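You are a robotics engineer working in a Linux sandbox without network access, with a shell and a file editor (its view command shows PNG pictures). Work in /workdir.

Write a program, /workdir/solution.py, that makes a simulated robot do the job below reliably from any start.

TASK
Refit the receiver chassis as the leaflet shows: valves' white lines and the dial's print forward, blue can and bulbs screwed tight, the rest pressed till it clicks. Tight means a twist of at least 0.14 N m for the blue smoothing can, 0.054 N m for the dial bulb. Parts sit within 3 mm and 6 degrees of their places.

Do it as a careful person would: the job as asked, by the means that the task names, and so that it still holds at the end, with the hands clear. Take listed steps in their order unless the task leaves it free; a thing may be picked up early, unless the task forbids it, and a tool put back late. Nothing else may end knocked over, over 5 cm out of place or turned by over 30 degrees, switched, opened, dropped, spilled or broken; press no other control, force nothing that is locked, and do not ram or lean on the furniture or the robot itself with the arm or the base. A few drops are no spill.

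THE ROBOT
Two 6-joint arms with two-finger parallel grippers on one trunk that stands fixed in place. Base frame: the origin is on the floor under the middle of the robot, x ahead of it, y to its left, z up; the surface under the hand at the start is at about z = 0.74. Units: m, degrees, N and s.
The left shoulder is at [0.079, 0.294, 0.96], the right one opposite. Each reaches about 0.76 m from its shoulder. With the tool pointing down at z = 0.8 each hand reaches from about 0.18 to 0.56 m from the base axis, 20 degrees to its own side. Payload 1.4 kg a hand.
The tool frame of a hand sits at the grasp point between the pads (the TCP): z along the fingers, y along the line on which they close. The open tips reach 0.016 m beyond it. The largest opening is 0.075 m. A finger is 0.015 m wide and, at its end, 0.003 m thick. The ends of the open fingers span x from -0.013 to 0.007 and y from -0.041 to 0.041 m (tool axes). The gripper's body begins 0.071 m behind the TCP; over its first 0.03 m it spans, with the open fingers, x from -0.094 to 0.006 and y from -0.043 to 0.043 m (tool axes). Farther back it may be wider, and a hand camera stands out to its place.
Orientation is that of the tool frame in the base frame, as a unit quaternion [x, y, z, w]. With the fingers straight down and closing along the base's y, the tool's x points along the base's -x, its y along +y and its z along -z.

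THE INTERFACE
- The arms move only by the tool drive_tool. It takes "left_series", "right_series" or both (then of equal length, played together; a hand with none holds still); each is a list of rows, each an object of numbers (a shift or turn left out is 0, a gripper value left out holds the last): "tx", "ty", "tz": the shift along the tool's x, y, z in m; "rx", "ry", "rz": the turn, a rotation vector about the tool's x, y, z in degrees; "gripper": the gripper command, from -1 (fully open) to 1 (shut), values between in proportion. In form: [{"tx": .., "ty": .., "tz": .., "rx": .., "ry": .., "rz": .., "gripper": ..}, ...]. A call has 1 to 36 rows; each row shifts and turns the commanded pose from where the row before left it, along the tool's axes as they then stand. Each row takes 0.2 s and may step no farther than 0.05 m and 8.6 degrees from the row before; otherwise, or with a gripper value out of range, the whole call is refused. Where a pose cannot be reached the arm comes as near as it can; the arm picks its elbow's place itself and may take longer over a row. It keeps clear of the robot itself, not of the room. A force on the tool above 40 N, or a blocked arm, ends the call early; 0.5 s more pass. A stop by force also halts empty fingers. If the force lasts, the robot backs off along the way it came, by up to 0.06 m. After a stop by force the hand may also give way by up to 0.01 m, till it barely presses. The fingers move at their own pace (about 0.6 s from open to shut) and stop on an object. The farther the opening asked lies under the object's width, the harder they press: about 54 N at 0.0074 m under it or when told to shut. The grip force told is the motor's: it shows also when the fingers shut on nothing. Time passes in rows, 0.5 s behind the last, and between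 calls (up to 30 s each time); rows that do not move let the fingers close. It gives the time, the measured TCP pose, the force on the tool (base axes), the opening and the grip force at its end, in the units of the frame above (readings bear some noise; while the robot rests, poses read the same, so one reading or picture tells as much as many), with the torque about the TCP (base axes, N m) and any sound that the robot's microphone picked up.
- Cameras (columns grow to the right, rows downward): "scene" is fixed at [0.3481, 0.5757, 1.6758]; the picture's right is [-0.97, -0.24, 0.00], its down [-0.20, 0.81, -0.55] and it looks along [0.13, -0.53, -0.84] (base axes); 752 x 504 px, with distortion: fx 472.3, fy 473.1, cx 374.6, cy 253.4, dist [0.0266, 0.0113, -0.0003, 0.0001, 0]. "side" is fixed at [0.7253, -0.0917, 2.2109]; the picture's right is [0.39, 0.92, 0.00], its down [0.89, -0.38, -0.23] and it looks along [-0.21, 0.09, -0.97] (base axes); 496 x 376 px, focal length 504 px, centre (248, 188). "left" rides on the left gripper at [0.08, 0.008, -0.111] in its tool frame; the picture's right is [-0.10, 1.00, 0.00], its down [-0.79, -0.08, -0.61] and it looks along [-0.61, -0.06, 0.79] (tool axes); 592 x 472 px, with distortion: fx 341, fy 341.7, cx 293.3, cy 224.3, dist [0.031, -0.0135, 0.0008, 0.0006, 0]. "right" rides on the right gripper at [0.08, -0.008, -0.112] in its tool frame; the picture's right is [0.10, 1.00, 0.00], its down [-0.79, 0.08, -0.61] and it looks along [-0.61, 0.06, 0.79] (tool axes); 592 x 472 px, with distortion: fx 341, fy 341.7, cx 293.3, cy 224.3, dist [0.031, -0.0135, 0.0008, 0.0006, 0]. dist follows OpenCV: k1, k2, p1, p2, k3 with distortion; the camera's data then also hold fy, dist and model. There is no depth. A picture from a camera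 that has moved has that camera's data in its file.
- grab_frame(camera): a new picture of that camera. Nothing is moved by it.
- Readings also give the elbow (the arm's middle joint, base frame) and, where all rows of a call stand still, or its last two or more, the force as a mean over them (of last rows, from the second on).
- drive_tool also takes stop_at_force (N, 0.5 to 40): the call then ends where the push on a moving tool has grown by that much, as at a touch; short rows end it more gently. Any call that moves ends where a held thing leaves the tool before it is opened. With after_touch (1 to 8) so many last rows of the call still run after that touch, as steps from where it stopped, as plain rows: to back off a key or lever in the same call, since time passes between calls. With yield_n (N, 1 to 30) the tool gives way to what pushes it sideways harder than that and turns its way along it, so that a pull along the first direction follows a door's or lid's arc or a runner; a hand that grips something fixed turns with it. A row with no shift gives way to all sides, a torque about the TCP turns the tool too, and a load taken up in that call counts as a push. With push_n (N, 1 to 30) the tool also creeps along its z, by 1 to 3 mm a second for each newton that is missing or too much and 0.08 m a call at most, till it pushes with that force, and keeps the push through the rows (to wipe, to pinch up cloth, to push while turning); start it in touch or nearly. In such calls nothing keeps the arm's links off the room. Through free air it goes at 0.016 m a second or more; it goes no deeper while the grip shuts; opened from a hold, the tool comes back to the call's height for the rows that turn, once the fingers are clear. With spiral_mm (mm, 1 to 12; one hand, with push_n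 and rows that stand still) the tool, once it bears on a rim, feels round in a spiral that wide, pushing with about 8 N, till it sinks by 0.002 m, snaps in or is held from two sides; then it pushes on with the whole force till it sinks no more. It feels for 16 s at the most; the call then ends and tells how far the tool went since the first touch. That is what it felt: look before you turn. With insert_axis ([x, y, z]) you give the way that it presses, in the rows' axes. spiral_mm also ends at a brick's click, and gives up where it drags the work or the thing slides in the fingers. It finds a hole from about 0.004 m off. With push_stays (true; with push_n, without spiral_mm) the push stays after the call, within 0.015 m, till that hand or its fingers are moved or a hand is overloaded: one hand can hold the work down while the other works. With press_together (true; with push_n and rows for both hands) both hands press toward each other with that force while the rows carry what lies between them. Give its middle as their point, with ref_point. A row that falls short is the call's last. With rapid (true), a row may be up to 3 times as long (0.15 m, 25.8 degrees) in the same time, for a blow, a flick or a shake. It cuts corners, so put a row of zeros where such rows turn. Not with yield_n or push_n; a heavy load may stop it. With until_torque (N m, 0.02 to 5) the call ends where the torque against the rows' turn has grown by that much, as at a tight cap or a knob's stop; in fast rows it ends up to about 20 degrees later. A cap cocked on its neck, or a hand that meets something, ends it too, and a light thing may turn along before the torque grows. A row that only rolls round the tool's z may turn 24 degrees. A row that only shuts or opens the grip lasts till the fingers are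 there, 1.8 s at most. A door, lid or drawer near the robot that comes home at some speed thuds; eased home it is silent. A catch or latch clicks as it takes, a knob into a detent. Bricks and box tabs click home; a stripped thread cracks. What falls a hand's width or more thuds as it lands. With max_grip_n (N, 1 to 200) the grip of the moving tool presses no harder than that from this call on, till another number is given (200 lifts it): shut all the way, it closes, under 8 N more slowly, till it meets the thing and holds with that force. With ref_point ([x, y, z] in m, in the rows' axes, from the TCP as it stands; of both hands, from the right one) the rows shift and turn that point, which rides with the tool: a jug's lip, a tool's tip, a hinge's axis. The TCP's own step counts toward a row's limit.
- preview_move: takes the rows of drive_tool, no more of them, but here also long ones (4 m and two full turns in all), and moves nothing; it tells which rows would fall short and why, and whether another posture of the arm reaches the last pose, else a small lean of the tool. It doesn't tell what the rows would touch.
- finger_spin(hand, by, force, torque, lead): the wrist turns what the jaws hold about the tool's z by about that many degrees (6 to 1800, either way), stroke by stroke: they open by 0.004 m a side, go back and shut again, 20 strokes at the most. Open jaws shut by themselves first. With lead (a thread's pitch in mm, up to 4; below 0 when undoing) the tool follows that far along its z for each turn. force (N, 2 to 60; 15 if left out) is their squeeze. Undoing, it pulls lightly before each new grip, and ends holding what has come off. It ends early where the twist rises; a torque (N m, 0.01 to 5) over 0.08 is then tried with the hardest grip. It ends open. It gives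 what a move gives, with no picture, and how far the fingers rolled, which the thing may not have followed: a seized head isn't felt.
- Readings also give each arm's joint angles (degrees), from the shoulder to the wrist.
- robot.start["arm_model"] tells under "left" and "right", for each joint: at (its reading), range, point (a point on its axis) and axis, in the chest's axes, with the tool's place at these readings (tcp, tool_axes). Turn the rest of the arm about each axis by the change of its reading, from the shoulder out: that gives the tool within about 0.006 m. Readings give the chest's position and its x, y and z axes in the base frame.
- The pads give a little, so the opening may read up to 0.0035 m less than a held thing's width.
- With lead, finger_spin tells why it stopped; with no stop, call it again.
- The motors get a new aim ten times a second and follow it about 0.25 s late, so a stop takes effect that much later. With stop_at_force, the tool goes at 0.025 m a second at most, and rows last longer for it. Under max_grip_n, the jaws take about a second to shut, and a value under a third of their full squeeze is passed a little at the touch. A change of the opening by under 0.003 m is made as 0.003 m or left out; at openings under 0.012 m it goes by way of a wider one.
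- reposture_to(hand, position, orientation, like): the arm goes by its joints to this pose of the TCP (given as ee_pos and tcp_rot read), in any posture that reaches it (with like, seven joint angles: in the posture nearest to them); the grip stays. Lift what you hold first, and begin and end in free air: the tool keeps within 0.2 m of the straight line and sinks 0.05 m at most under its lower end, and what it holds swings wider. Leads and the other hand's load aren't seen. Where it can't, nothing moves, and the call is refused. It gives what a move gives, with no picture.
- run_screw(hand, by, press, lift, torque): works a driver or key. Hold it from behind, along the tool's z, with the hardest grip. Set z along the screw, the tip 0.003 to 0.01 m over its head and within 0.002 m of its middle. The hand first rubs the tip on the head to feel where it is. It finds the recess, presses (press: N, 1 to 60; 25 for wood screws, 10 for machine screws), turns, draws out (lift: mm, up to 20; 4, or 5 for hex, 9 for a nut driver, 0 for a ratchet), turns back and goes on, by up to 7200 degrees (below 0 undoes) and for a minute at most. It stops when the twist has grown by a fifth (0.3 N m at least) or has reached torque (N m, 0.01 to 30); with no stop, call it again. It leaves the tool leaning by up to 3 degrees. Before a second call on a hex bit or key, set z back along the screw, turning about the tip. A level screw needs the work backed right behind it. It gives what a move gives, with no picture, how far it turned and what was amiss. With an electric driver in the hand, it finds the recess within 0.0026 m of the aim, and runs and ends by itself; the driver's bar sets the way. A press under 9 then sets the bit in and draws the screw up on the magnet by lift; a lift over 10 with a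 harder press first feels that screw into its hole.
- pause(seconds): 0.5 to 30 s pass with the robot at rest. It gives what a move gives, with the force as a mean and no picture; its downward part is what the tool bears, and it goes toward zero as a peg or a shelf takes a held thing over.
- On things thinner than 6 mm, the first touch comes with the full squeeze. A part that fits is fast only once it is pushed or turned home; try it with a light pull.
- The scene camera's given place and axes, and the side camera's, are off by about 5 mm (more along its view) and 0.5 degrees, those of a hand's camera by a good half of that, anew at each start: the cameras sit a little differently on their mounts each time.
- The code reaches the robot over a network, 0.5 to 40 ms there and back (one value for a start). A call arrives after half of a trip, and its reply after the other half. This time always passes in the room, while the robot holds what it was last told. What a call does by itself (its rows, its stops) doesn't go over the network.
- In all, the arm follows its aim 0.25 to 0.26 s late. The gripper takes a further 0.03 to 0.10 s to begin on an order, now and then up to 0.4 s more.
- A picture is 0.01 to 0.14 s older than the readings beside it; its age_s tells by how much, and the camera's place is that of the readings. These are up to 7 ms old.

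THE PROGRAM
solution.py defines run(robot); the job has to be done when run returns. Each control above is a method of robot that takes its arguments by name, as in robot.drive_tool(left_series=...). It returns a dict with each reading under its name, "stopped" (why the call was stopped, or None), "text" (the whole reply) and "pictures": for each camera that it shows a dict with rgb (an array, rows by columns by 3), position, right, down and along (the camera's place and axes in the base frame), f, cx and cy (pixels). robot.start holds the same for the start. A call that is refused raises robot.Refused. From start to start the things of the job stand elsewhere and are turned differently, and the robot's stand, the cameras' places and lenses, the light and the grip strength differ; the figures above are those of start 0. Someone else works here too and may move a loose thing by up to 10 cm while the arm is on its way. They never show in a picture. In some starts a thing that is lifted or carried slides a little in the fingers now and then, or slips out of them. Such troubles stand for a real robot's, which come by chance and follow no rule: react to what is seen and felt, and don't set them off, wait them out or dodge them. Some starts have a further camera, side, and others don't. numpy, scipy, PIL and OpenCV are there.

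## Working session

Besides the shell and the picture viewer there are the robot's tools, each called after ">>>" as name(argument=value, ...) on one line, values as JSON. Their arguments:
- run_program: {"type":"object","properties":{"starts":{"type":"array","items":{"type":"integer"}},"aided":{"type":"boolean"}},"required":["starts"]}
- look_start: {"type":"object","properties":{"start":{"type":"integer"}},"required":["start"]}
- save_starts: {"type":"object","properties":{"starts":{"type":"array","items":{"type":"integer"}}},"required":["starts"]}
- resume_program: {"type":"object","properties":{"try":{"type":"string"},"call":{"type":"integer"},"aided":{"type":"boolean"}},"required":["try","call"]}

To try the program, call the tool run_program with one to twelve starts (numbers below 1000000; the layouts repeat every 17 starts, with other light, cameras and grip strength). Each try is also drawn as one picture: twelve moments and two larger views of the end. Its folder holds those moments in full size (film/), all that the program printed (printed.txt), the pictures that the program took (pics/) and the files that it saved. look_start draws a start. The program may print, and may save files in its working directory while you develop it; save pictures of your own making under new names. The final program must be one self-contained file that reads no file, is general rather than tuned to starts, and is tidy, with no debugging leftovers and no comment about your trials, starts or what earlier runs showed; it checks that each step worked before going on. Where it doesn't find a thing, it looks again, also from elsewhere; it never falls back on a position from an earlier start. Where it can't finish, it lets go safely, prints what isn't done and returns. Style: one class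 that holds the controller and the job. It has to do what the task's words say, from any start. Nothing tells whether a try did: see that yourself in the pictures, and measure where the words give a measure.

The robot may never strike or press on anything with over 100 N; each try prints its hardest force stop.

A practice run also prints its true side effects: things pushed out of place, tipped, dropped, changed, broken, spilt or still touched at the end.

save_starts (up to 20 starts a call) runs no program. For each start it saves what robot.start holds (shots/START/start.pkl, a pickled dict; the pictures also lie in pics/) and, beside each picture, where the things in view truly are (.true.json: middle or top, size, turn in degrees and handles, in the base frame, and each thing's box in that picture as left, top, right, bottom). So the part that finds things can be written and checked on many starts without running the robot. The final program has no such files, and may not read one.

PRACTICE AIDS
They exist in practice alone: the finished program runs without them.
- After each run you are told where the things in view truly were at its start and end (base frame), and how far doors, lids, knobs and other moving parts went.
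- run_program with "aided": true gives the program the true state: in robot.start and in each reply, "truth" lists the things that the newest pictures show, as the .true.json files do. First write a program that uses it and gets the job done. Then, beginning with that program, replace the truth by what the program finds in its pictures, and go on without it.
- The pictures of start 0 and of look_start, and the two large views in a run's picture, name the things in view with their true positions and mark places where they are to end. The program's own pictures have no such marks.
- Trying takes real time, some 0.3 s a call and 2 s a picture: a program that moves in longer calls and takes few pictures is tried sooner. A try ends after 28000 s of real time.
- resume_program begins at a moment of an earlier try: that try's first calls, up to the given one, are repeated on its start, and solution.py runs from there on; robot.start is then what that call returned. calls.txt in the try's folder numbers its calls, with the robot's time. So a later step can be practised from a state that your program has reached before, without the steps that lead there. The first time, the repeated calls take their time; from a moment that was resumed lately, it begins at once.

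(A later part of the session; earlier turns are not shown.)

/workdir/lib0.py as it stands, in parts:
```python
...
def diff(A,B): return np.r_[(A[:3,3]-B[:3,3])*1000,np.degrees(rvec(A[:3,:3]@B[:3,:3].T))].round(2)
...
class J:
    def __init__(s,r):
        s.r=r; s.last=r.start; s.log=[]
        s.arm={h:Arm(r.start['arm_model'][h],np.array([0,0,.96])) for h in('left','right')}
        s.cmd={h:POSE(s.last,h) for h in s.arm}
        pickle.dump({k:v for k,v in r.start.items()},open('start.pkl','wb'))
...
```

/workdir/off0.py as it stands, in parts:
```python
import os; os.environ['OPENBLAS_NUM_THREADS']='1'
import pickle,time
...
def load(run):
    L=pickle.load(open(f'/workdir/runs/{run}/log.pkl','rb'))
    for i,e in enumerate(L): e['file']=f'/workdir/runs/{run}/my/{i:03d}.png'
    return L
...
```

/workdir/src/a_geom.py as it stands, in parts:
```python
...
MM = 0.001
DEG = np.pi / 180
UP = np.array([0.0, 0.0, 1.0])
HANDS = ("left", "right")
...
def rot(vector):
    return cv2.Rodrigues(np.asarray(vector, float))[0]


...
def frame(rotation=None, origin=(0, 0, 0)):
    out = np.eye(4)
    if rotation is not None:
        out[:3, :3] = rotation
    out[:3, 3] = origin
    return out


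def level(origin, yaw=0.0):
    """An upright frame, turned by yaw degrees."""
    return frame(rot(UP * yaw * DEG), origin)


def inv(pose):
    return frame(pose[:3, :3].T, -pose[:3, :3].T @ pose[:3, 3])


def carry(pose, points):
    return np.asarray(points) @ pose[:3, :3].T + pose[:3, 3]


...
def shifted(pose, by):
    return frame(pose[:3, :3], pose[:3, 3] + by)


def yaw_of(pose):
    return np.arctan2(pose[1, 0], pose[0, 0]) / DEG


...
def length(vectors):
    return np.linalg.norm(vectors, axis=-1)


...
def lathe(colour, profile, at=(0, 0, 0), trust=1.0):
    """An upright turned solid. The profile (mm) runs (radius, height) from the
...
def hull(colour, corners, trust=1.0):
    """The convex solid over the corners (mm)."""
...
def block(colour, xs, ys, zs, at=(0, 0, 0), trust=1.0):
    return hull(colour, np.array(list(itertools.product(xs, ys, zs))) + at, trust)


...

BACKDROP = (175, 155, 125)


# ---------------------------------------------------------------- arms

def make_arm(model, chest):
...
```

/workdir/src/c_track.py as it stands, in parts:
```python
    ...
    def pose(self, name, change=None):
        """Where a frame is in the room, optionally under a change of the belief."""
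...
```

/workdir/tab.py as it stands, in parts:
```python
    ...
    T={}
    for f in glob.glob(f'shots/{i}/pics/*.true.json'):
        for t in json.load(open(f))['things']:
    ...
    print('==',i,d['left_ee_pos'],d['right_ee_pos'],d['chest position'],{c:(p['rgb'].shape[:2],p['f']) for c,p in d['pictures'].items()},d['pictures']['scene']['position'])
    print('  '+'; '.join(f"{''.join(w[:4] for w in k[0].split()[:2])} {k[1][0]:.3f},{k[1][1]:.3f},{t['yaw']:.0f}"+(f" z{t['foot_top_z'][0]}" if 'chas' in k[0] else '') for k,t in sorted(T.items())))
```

```bash
cd /workdir; cat > src/b_models.py <<'E'


# ---------------------------------------------------------------- what the things look like
# Sizes in mm. Every thing has its origin under its middle, x to its back, y to the left.

STEEL, BROWN, IVORY, ZINC = (150, 148, 138), (50, 26, 18), (215, 208, 188), (95, 88, 78)
BRASS, BLACK, MAT, WOOD = (165, 118, 25), (32, 31, 29), (65, 95, 68), (175, 132, 88)
COPPER, BLUE, GREEN, CREAM = (170, 70, 25), (35, 58, 135), (25, 95, 55), (225, 200, 150)
TIN, RED, GOLD, GREY = (175, 172, 160), (185, 28, 22), (170, 128, 32), (118, 116, 114)
GRIPPER, BACKDROP = (45, 43, 40), (175, 155, 125)

TABLE_Z = 0.74
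DECK, BACK_ROW, MIDDLE_ROW, FRONT_ROW = 42, 58.7, -9.3, -71.3


def valve(colour, height):
    return [lathe(BROWN, [(0, 0), (12.9, 0), (12.9, 17.8, colour), (14.9, 25.8), (15.25, height / 2 + 6),
                          (13.7, height - 19.7), (10.1, height - 10.8), (3.2, height - 6.2, BRASS),
                          (3.2, height - 0.4), (0, height - 0.4)])]


GLASS_VALVE = [lathe(BROWN, [(0, 0), (12.9, 0), (12.9, 17.8), (0, 17.8)]),
               lathe((130, 120, 105), [(12.9, 17.8), (14.9, 25.8), (15.25, 52), (13.7, 79), (10, 88), (0, 92)], trust=0)]
SCREEN = [lathe(TIN, [(20.1, 0), (20.1, 62), (17.4, 62, (100, 98, 90)), (17.4, 0)])]
COIL_CAN = [lathe(COPPER, [(0, 0), (9.3, 0), (9.3, 10), (16.7, 10), (16.7, 64), (14.7, 66), (0, 66)])]
BLUE_CAN = [lathe(BLUE, [(0, 0), (7.8, 0), (7.8, 11), (15.8, 11), (15.8, 68.5), (14.3, 70), (13, 70, IVORY), (0, 70)])]
DRUM = [lathe(BRASS, [(0, 0), (6, 0), (6, 11.7, CREAM), (25, 11.7), (25, 24), (0, 24)])]
PLUG = [lathe(GREEN, [(0, 0), (7.3, 0), (7.3, 9), (10.7, 9), (10.7, 24), (9.7, 25), (0, 25)])]
BULB = [lathe(BRASS, [(0, 0), (4.7, 0), (4.7, 14.6, IVORY), (6.7, 19.6), (7.5, 23.1), (7, 26.6), (5.5, 30.1), (0, 31)])]
DIAL = [block((22, 20, 16), (-2, 2), (-74.8, 74.8), (0, 56))]
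TRAY = [block(WOOD, (-92, 92), (-60, 60), (0, 15))]
STAND = [block(WOOD, (-19.8, 19.8), (-50, 50), (0, 17.7))]
TABLE = [block(MAT, (250, 950), (-520, 520), (-10, 0), trust=0)]


def part(shape, hand, seat, rim, width, grips, pad=4, keyed=False, twist=0.0):
    return Data(**locals())


# The leaflet's steps, in their order. seat: where the part's foot ends on the chassis; rim: the
# height at which it enters; width and grips: across the jaws, and the heights to hold it at;
# pad: how far beyond the TCP it is held; twist: the torque that counts as tight.
PARTS = {
    "gold valve": part(valve(GOLD, 82), "left", (BACK_ROW, -2, 43), 54, 30.5, (44,), keyed=True),
    "red valve": part(valve(RED, 82), "left", (BACK_ROW, 128, 43), 54, 30.5, (44,), keyed=True),
    "first screen": part(SCREEN, "left", (BACK_ROW, -2, 42), 126, 40, (46,)),
    "second screen": part(SCREEN, "left", (BACK_ROW, 128, 42), 126, 40, (46,)),
    "first coil can": part(COIL_CAN, "right", (BACK_ROW, 63, 42), 52, 33.5, (52,)),
    "second coil can": part(COIL_CAN, "right", (BACK_ROW, -67.1, 42), 52, 33.5, (52,)),
    "black valve": part(valve(BLACK, 86), "left", (MIDDLE_ROW, -66, 43), 54, 30.5, (46,), keyed=True),
    "glass valve": part(GLASS_VALVE, "left", (MIDDLE_ROW, -2, 43), 54, 30.5, (50,), keyed=True),
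    "grey valve": part(valve(GREY, 74), "left", (MIDDLE_ROW, 62, 43), 54, 30.5, (40,), keyed=True),
    "blue can": part(BLUE_CAN, "right", (MIDDLE_ROW, -130, 42), 53, 31.6, (56,), twist=0.14),
    "tuning drum": part(DRUM, "left", (MIDDLE_ROW, 128, 71), 82, 50, (20,), pad=9),
    "voltage plug": part(PLUG, "right", (FRONT_ROW, -142, 42), 51, 21.4, (19,), pad=10),
    "first bulb": part(BULB, "right", (FRONT_ROW, 102, 56), 66.5, 15, (23,), pad=10, twist=0.054),
    "second bulb": part(BULB, "right", (FRONT_ROW, -102, 56), 66.5, 15, (23,), pad=10, twist=0.054),
    "dial glass": part(DIAL, "right", (-73.3, 0, 50), 66, 4, (44,), keyed=True),
}


def chassis_shape():
    def ring(colour, name, outer, inner, top, floor=()):
        return lathe(colour, [(outer, DECK), (outer, top), (inner, top), (inner, DECK + 0.2), *floor],
                     PARTS[name].seat[:2] + (0,))

    tuner = (MIDDLE_ROW, 128, 0)
    shape = [block(STEEL, (-94, 94), (-161.5, 161.5), (4.2, DECK), trust=0.5),
             block((125, 112, 95), (-22, 22), (-22, 22), (69.3, 70.8), tuner),
             block((80, 75, 65), (-22, 22), (-22, 22), (DECK, 43.5), tuner, trust=0.3),
             lathe((70, 65, 60), [(17, DECK), (17, 69.3)], tuner, trust=0),
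             lathe(BRASS, [(2.9, 70.8), (2.9, 81.1), (1.9, 82.1), (0, 82.1)], tuner),
             block(BLACK, (33.9, 87.4), (-157.9, -104.3), (47.9, 73.7)),
             block(BLACK, (38, 83.4), (-154, -108.3), (73.7, 88), trust=0),
             ring(ZINC, "blue can", 14.9, 8.2, 52.9), ring(BROWN, "voltage plug", 12.8, 7.7, 51)]
    shape += [ring(BROWN, name, 16.9, 13.5, 53.8, [(0, DECK + 0.2)]) for name in PARTS if "valve" in name]
    shape += [ring(IVORY, name, 17, 9.8, 51.7) for name in PARTS if "coil" in name]
    for side in (1, -1):
        shape.append(lathe(BROWN, [(6.7, DECK), (6.7, 55.8, BRASS), (7.5, 55.8), (7.5, 66.6),
                                   (4.7, 66.6, BROWN), (4.7, 55.8), (0, 55.8)], (FRONT_ROW, side * 102, 0)))
        shape += [block(BLACK, (face * 2.8, face * 5.4), (side * 62.1, side * 79.5), (DECK, 65.9), (-73.3, 0, 0))
                  for face in (1, -1)]
    return shape


def finger_shape(side):
    tip = [(3.7, 0.2, 15.7), (-7.1, 0.2, 17.2), (3.7, 2.6, 15.7), (-7.1, 2.6, 17.2)]
    knuckle = [(3.7, 0.2, -11), (3.7, 7.4, -11), (-19.3, 0.2, 4.2), (-19.3, 4.2, 4.2)]
    root = [(3.7, 24.3, -51.6), (-54.9, 0.2, -51.6), (-54.9, 20, -51.6), (3.7, 0.2, -51.6)]
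    return [hull(GRIPPER, np.array(tip + knuckle) * [1, side, 1]),
            hull(GRIPPER, np.array(knuckle + root) * [1, side, 1]),
            block(GRIPPER, (-70, 4), (0, side * 25), (-70, -50), trust=0)]


CHASSIS = chassis_shape()
PALM = [block(GRIPPER, (-94, 7), (-50, 50), (-110, -59), trust=0)]
FINGERS = {side: finger_shape(side) for side in (1, -1)}


def outline_points(shape, every):
    return np.vstack([solid.edges[::every, :3] for solid in shape])


FINGER_POINTS = np.vstack([outline_points(FINGERS[1][:1], 5), outline_points(FINGERS[1][1:], 10)])
BODY_POINTS = np.vstack([
    outline_points(PALM + [block(GRIPPER, (-78, -10), (-34, 34), (-200, -110))], 14),
    outline_points([block(GRIPPER, (-10, 85), (-10, 10), (-127, -117))], 9),
    carry(frame(rot((0, -38 * DEG, 0)), np.array([88, 0, -121]) * MM),
          outline_points([block(GRIPPER, (-13, 13), (-21, 21), (-13, 13))], 5))])


def hand_points(gap):
    """Points on the hand and its camera, for keeping clear of things."""
    finger = FINGER_POINTS + [0, gap / 2, 0]
    return np.vstack([finger, finger * [1, -1, 1], BODY_POINTS])


def distance_to(solid, points):
    if solid.planes is not None:
        beyond = points @ solid.planes[:, :3].T + solid.planes[:, 3]
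    else:
        ends = np.vstack([solid.rz, solid.rz + solid.run])
        x, y, z = (points - solid.at).T
        beyond = np.c_[np.hypot(x, y) - ends[:, 0].max(), z - ends[:, 1].max(), ends[:, 1].min() - z]
    return length(np.maximum(beyond, 0)) + np.minimum(beyond.max(1), 0)
E
python - <<'E'
s=open('/workdir/src/a_geom.py').read()
s=s.replace("\n\nBACKDROP = (175, 155, 125)\n","")
s+='''

def solve_arm(arm, pose, margin=2.0):
    """The joint angles for a tool pose, or None where it is out of easy reach."""
    wrist = carry(pose, (-0.044, 0, -0.1663))
    out = wrist - arm.points[0]
    swing = np.arctan2(out[1], out[0])
    local = rot(-swing * UP) @ pose[:3, :3]
    lean, pitch = np.arcsin(local[1, 2]), np.arctan2(local[0, 2], local[2, 2]) % (2 * np.pi)
    roll = yaw_of((rot((0, pitch, 0)) @ rot((-lean, 0, 0))).T @ local)
    far = np.hypot(out[0], out[1]) - 0.02 - 0.074 * np.sin(pitch)
    high = wrist[2] - arm.points[1, 2] - 0.074 * np.cos(pitch)
    upper, fore = length(np.diff(arm.points[1:4], axis=0))
    cosine = (far ** 2 + high ** 2 - upper ** 2 - fore ** 2) / (2 * upper * fore)
    if abs(cosine) > np.cos(3 * margin * DEG):
        return None
    bend = np.arccos(cosine)
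    shoulder = (np.arctan2(far, high) - np.arctan2(fore * np.sin(bend), upper + fore * cosine)) / DEG
    elbow, side = bend / DEG + 13.76, -np.sign(arm.axes[0, 2])
    joints = np.array([-side * swing / DEG, shoulder, elbow, pitch / DEG - shoulder - elbow,
                       90 + side * lean / DEG, -side * roll])
    within = (joints > arm.range[:, 0] + margin) & (joints < arm.range[:, 1] - margin)
    return joints if within.all() else None


def leaning(yaw, lean):
    """The tool's orientation with level jaws, leaning from straight down toward the heading yaw."""
    return rot(yaw * DEG * UP) @ rot((0, -lean * DEG, 0)) @ np.diag([-1.0, 1.0, -1.0])
'''
open('/workdir/src/a_geom.py','w').write(s)
E
cat > t4.py <<'E'
import os; os.environ['OPENBLAS_NUM_THREADS']='1'
import pickle,json,glob,time,sys
exec(open('src/a_geom.py').read()+open('src/b_models.py').read())
def truth(i):
    T={}
    for f in glob.glob(f'shots/{i}/pics/*.true.json'):
        for t in json.load(open(f))['things']: T[(t['name'],tuple(t['centre']))]=t
    return list(T.values())
st=pickle.load(open('shots/0/start.pkl','rb')); arms={h:make_arm(st['arm_model'][h],level((0,0,.96))) for h in HANDS}
def clear(W,P,skip):
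    m=1
    for n,(sh,X) in W.items():
        if n==skip: continue
        Q=carry(inv(X),P)
        for s in sh: m=min(m,distance_to(s,Q).min())
    return m
for i in map(int,sys.argv[1:]):
    T=truth(i); W={'mat':(TABLE,level((0,0,.74)))}
    def X(t): return level(t['centre'][:2]+[t['foot_top_z'][0]],t['yaw']+90)
    get=lambda s:[t for t in T if s in t['name']]
    C=X(get('chassis')[0])@level((.011,0,0)); W['chassis']=(CHASSIS,C)
    for n,p in PARTS.items():
        k=n.replace('first ','').replace('second ','').replace('blue can','blue'); ts=sorted(get(k),key=lambda t:-t['centre'][1]); W[n]=(p.shape,X(ts[-1] if 'second' in n else ts[0]))
    W['tl']=(TRAY,level(np.r_[(W['red valve'][1][:2,3]+W['grey valve'][1][:2,3])/2,.74],yaw_of(W['tuning drum'][1])))
    W['tr']=(TRAY,level(np.r_[(W['blue can'][1][:2,3]+W['voltage plug'][1][:2,3])/2,.74],yaw_of(W['blue can'][1])))
    print('start',i,C[:2,3])
    for n,p in PARTS.items():
        S=C@level(np.array(p.seat)*MM); a=arms[p.hand]; pts=hand_points((p.width+14)*MM); out=[]
        for g in (p.grips[0],p.grips[0]+10) if 'valve' in n else p.grips:
          best=[]
          for lean in range(0,80,5):
            res=[]
            for base,up in((W[n][1],0.03),(S,(p.rim-p.seat[2]+12)*MM)):
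                r=[]
                for yaw in ([90] if 'dial' in n else range(-100,101,5)):
                    G=base@frame(leaning(yaw,lean),(0,0,g*MM))@frame(None,(.004,0,-p.pad*MM))
                    ok=solve_arm(a,G,5) is not None and solve_arm(a,shifted(G,UP*up),5) is not None
                    r.append((clear(W,carry(G,pts[60:]),n)*1000 if ok else -99,yaw))
                res.append(r)
            if p.keyed: b=max((min(u[0],v[0]),u[1],v[1]) for u,v in zip(*res))
            else: u,v=max(res[0]),max(res[1]); b=(min(u[0],v[0]),u[1],v[1])
            if b[0]>-50: best.append(f'{lean}:{b[0]:.0f}({b[1]})' if not p.twist else f'{lean}:{b[0]:.0f}/{5*sum(v[0]>3 for v in res[1])}')
          print('  ',n,g,' '.join(best[:7]))
        W[n]=(p.shape,S)
E
python t4.py 8 0 5
```

```text
start 8 [0.6269933  0.00761611]
   gold valve 44 55:22(-5) 60:15(0) 65:1(5) 70:-10(0) 75:-19(5)
   gold valve 54 55:30(-5) 60:25(0) 65:11(0) 70:-2(0) 75:-13(5)
   red valve 44 45:21(-20) 50:22(-20) 55:22(-25) 60:18(-30) 65:4(-25) 70:-5(-25) 75:-5(-25)
   red valve 54 45:25(10) 50:26(10) 55:24(-20) 60:24(-20) 65:14(-25) 70:-0(-25) 75:-5(-25)
   first screen 46 60:12(-75) 65:2(-75) 70:-9(-55) 75:-18(55)
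   second screen 46 50:12(-30) 55:12(-35) 60:12(-10) 65:-0(0) 70:-5(5) 75:-5(5)
   first coil can 52 65:5(-25) 70:-6(-20) 75:-16(-20)
   second coil can 52 50:13(80) 55:13(80) 60:12(80) 65:11(80) 70:-2(75) 75:-5(75)
   black valve 46 45:20(-15) 50:20(-20) 55:18(-20) 60:13(-15) 65:6(-10) 70:-5(0) 75:-5(0)
   black valve 56 45:20(-20) 50:25(-10) 55:24(-20) 60:18(-15) 65:13(-15) 70:2(-5) 75:-4(0)
   glass valve 50 40:14(0) 45:12(10) 50:8(15) 55:11(-60) 60:11(-60) 65:5(-55) 70:-4(-40)
   glass valve 60 40:17(-5) 45:16(0) 50:15(5) 55:13(10) 60:12(-60) 65:8(-55) 70:2(-50)
   grey valve 40 30:9(-25) 35:17(-40) 40:17(-35) 45:18(-25) 50:18(-20) 55:18(-15) 60:14(0)
   grey valve 50 35:23(-50) 40:25(-55) 45:26(-55) 50:26(-55) 55:26(-55) 60:24(-50) 65:10(15)
   blue can 56 30:21/75 35:23/95 40:23/100 45:23/110 50:23/110 55:23/115 60:24/115
   tuning drum 20 30:5(-90) 35:5(-90) 40:5(-90) 45:5(-90) 50:5(-90) 55:5(-90) 60:-3(80)
   voltage plug 19 0:3(100) 5:3(100) 10:3(100) 15:3(100) 20:2(100) 25:2(100) 30:1(100)
   first bulb 23 40:5/30 45:5/65 50:5/85 55:5/85 60:0/90 65:-4/85 70:-5/90
   second bulb 23 15:7/75 20:6/125 25:6/145 30:5/145 35:5/155 40:5/155 45:5/155
   dial glass 44 45:8(90) 50:3(90) 55:-1(90) 60:-1(90) 65:-5(90) 70:-8(90) 75:-18(90)
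start 0 [ 0.61599832 -0.01319198]
   gold valve 44 55:22(-5) 60:15(0) 65:1(5) 70:-10(0) 75:-19(-5)
   gold valve 54 55:31(-5) 60:25(0) 65:11(0) 70:-2(0) 75:-13(-5)
   red valve 44 40:21(-10) 45:21(10) 50:22(-5) 55:22(-10) 60:15(-10) 65:4(-50) 70:-5(-45)
   red valve 54 40:24(-20) 45:26(10) 50:26(10) 55:24(-10) 60:24(-10) 65:11(-15) 70:-0(-50)
   first screen 46 60:12(-100) 65:-0(-95) 70:-9(-80) 75:-18(35)
   second screen 46 45:12(-25) 50:12(-35) 55:12(-30) 60:12(50) 65:-0(50) 70:-5(50) 75:-5(50)
   first coil can 52 60:9(-20) 65:6(-25) 70:-5(-20) 75:-15(-20)
   second coil can 52 45:13(5) 50:14(5) 55:8(-5) 60:4(5) 65:-1(10) 70:-2(65) 75:-5(65)
   black valve 46 45:17(-25) 50:24(-10) 55:24(-5) 60:20(10) 65:6(15) 70:-5(15) 75:-5(20)
   black valve 56 45:19(-30) 50:27(-5) 55:29(0) 60:30(10) 65:16(15) 70:2(15) 75:-4(20)
   glass valve 50 40:13(-5) 45:12(-65) 50:13(-65) 55:13(-65) 60:12(-65) 65:5(-55) 70:-4(-40)
   glass valve 60 40:17(-5) 45:16(0) 50:15(5) 55:14(-65) 60:14(-65) 65:8(-55) 70:2(-50)
   grey valve 40 30:11(-35) 35:17(-40) 40:17(-35) 45:18(-25) 50:18(-20) 55:18(-15) 60:14(0)
   grey valve 50 30:11(-30) 35:25(-55) 40:25(-55) 45:26(-55) 50:26(-55) 55:26(-55) 60:24(-50)
   blue can 56 25:19/70 30:21/90 35:23/100 40:23/105 45:23/110 50:23/115 55:23/115
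   tuning drum 20 25:4(-85) 30:4(-90) 35:4(-90) 40:4(-85) 45:4(-85) 50:4(-80) 55:3(-75)
   voltage plug 19 0:3(-75) 5:3(-50) 10:3(15) 15:3(95) 20:2(100) 25:2(100) 30:1(95)
   first bulb 23 35:5/40 40:5/75 45:5/95 50:5/105 55:5/95 60:0/95 65:-4/95
   second bulb 23 0:7/20 10:7/45 15:7/160 20:6/165 25:6/165 30:5/165 35:5/165
   dial glass 44 35:19(90) 40:13(90) 45:8(90) 50:3(90) 55:-1(90) 60:-1(90) 65:-5(90)
start 5 [ 0.536 -0.005]
   gold valve 44 35:21(-10) 40:21(5) 45:21(0) 50:22(0) 55:22(5) 60:15(0) 65:1(5)
   gold valve 54 35:25(-10) 40:30(5) 45:31(10) 50:31(5) 55:32(0) 60:25(0) 65:11(0)
   red valve 44 25:21(-20) 30:21(-20) 35:21(-25) 40:21(-20) 45:21(-10) 50:22(-20) 55:22(-20)
   red valve 54 25:22(-20) 30:23(10) 35:24(10) 40:25(15) 45:26(15) 50:25(10) 55:23(-20)
   first screen 46 40:12(10) 45:12(10) 50:12(10) 55:12(-30) 60:12(-30) 65:2(-30) 70:-9(-5)
   second screen 46 30:12(100) 35:12(40) 40:12(40) 45:12(40) 50:12(40) 55:12(-60) 60:12(-55)
   first coil can 52 40:2(80) 45:13(-10) 50:14(-5) 55:9(10) 60:6(10) 65:1(70) 70:-5(75)
   second coil can 52 30:19(0) 35:22(0) 40:23(0) 45:19(5) 50:18(85) 55:18(85) 60:18(85)
   black valve 46 30:15(-30) 35:18(0) 40:20(-5) 45:19(-10) 50:15(-25) 55:14(-25) 60:7(-30)
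   black valve 56 30:19(-40) 35:20(-40) 40:23(-5) 45:24(-10) 50:21(-25) 55:16(-30) 60:14(-25)
   glass valve 50 25:15(-5) 30:16(-5) 35:15(0) 40:14(5) 45:12(10) 50:12(-65) 55:10(-60)
   glass valve 60 25:17(-10) 30:17(-10) 35:17(-10) 40:17(-5) 45:15(0) 50:14(5) 55:13(10)
   grey valve 40 0:13(85) 15:16(-75) 20:17(-65) 25:17(-65) 30:17(-60) 35:17(-40) 40:17(-35)
   grey valve 50 15:20(-80) 20:22(-70) 25:23(-65) 30:23(-60) 35:25(-55) 40:25(-55) 45:26(-55)
   blue can 56 0:24/55 5:25/125 10:24/195 15:24/185 20:24/180 25:21/175 30:21/155
   tuning drum 20 0:5(-90) 5:5(-90) 10:5(-90) 15:5(-85) 20:5(-85) 25:5(-85) 30:5(-90)
   voltage plug 19 0:3(45) 5:3(45) 10:3(45) 15:3(100) 20:2(100) 25:2(100) 30:1(100)
   first bulb 23 25:6/85 30:5/105 35:5/115 40:5/120 45:5/120 50:5/120 55:5/105
   second bulb 23 0:7/195 5:7/195 10:7/190 15:7/190 20:6/185 25:6/185 30:5/180
   dial glass 44 20:20(90) 25:21(90) 30:21(90) 35:19(90) 40:13(90) 45:8(90) 50:3(90)
```

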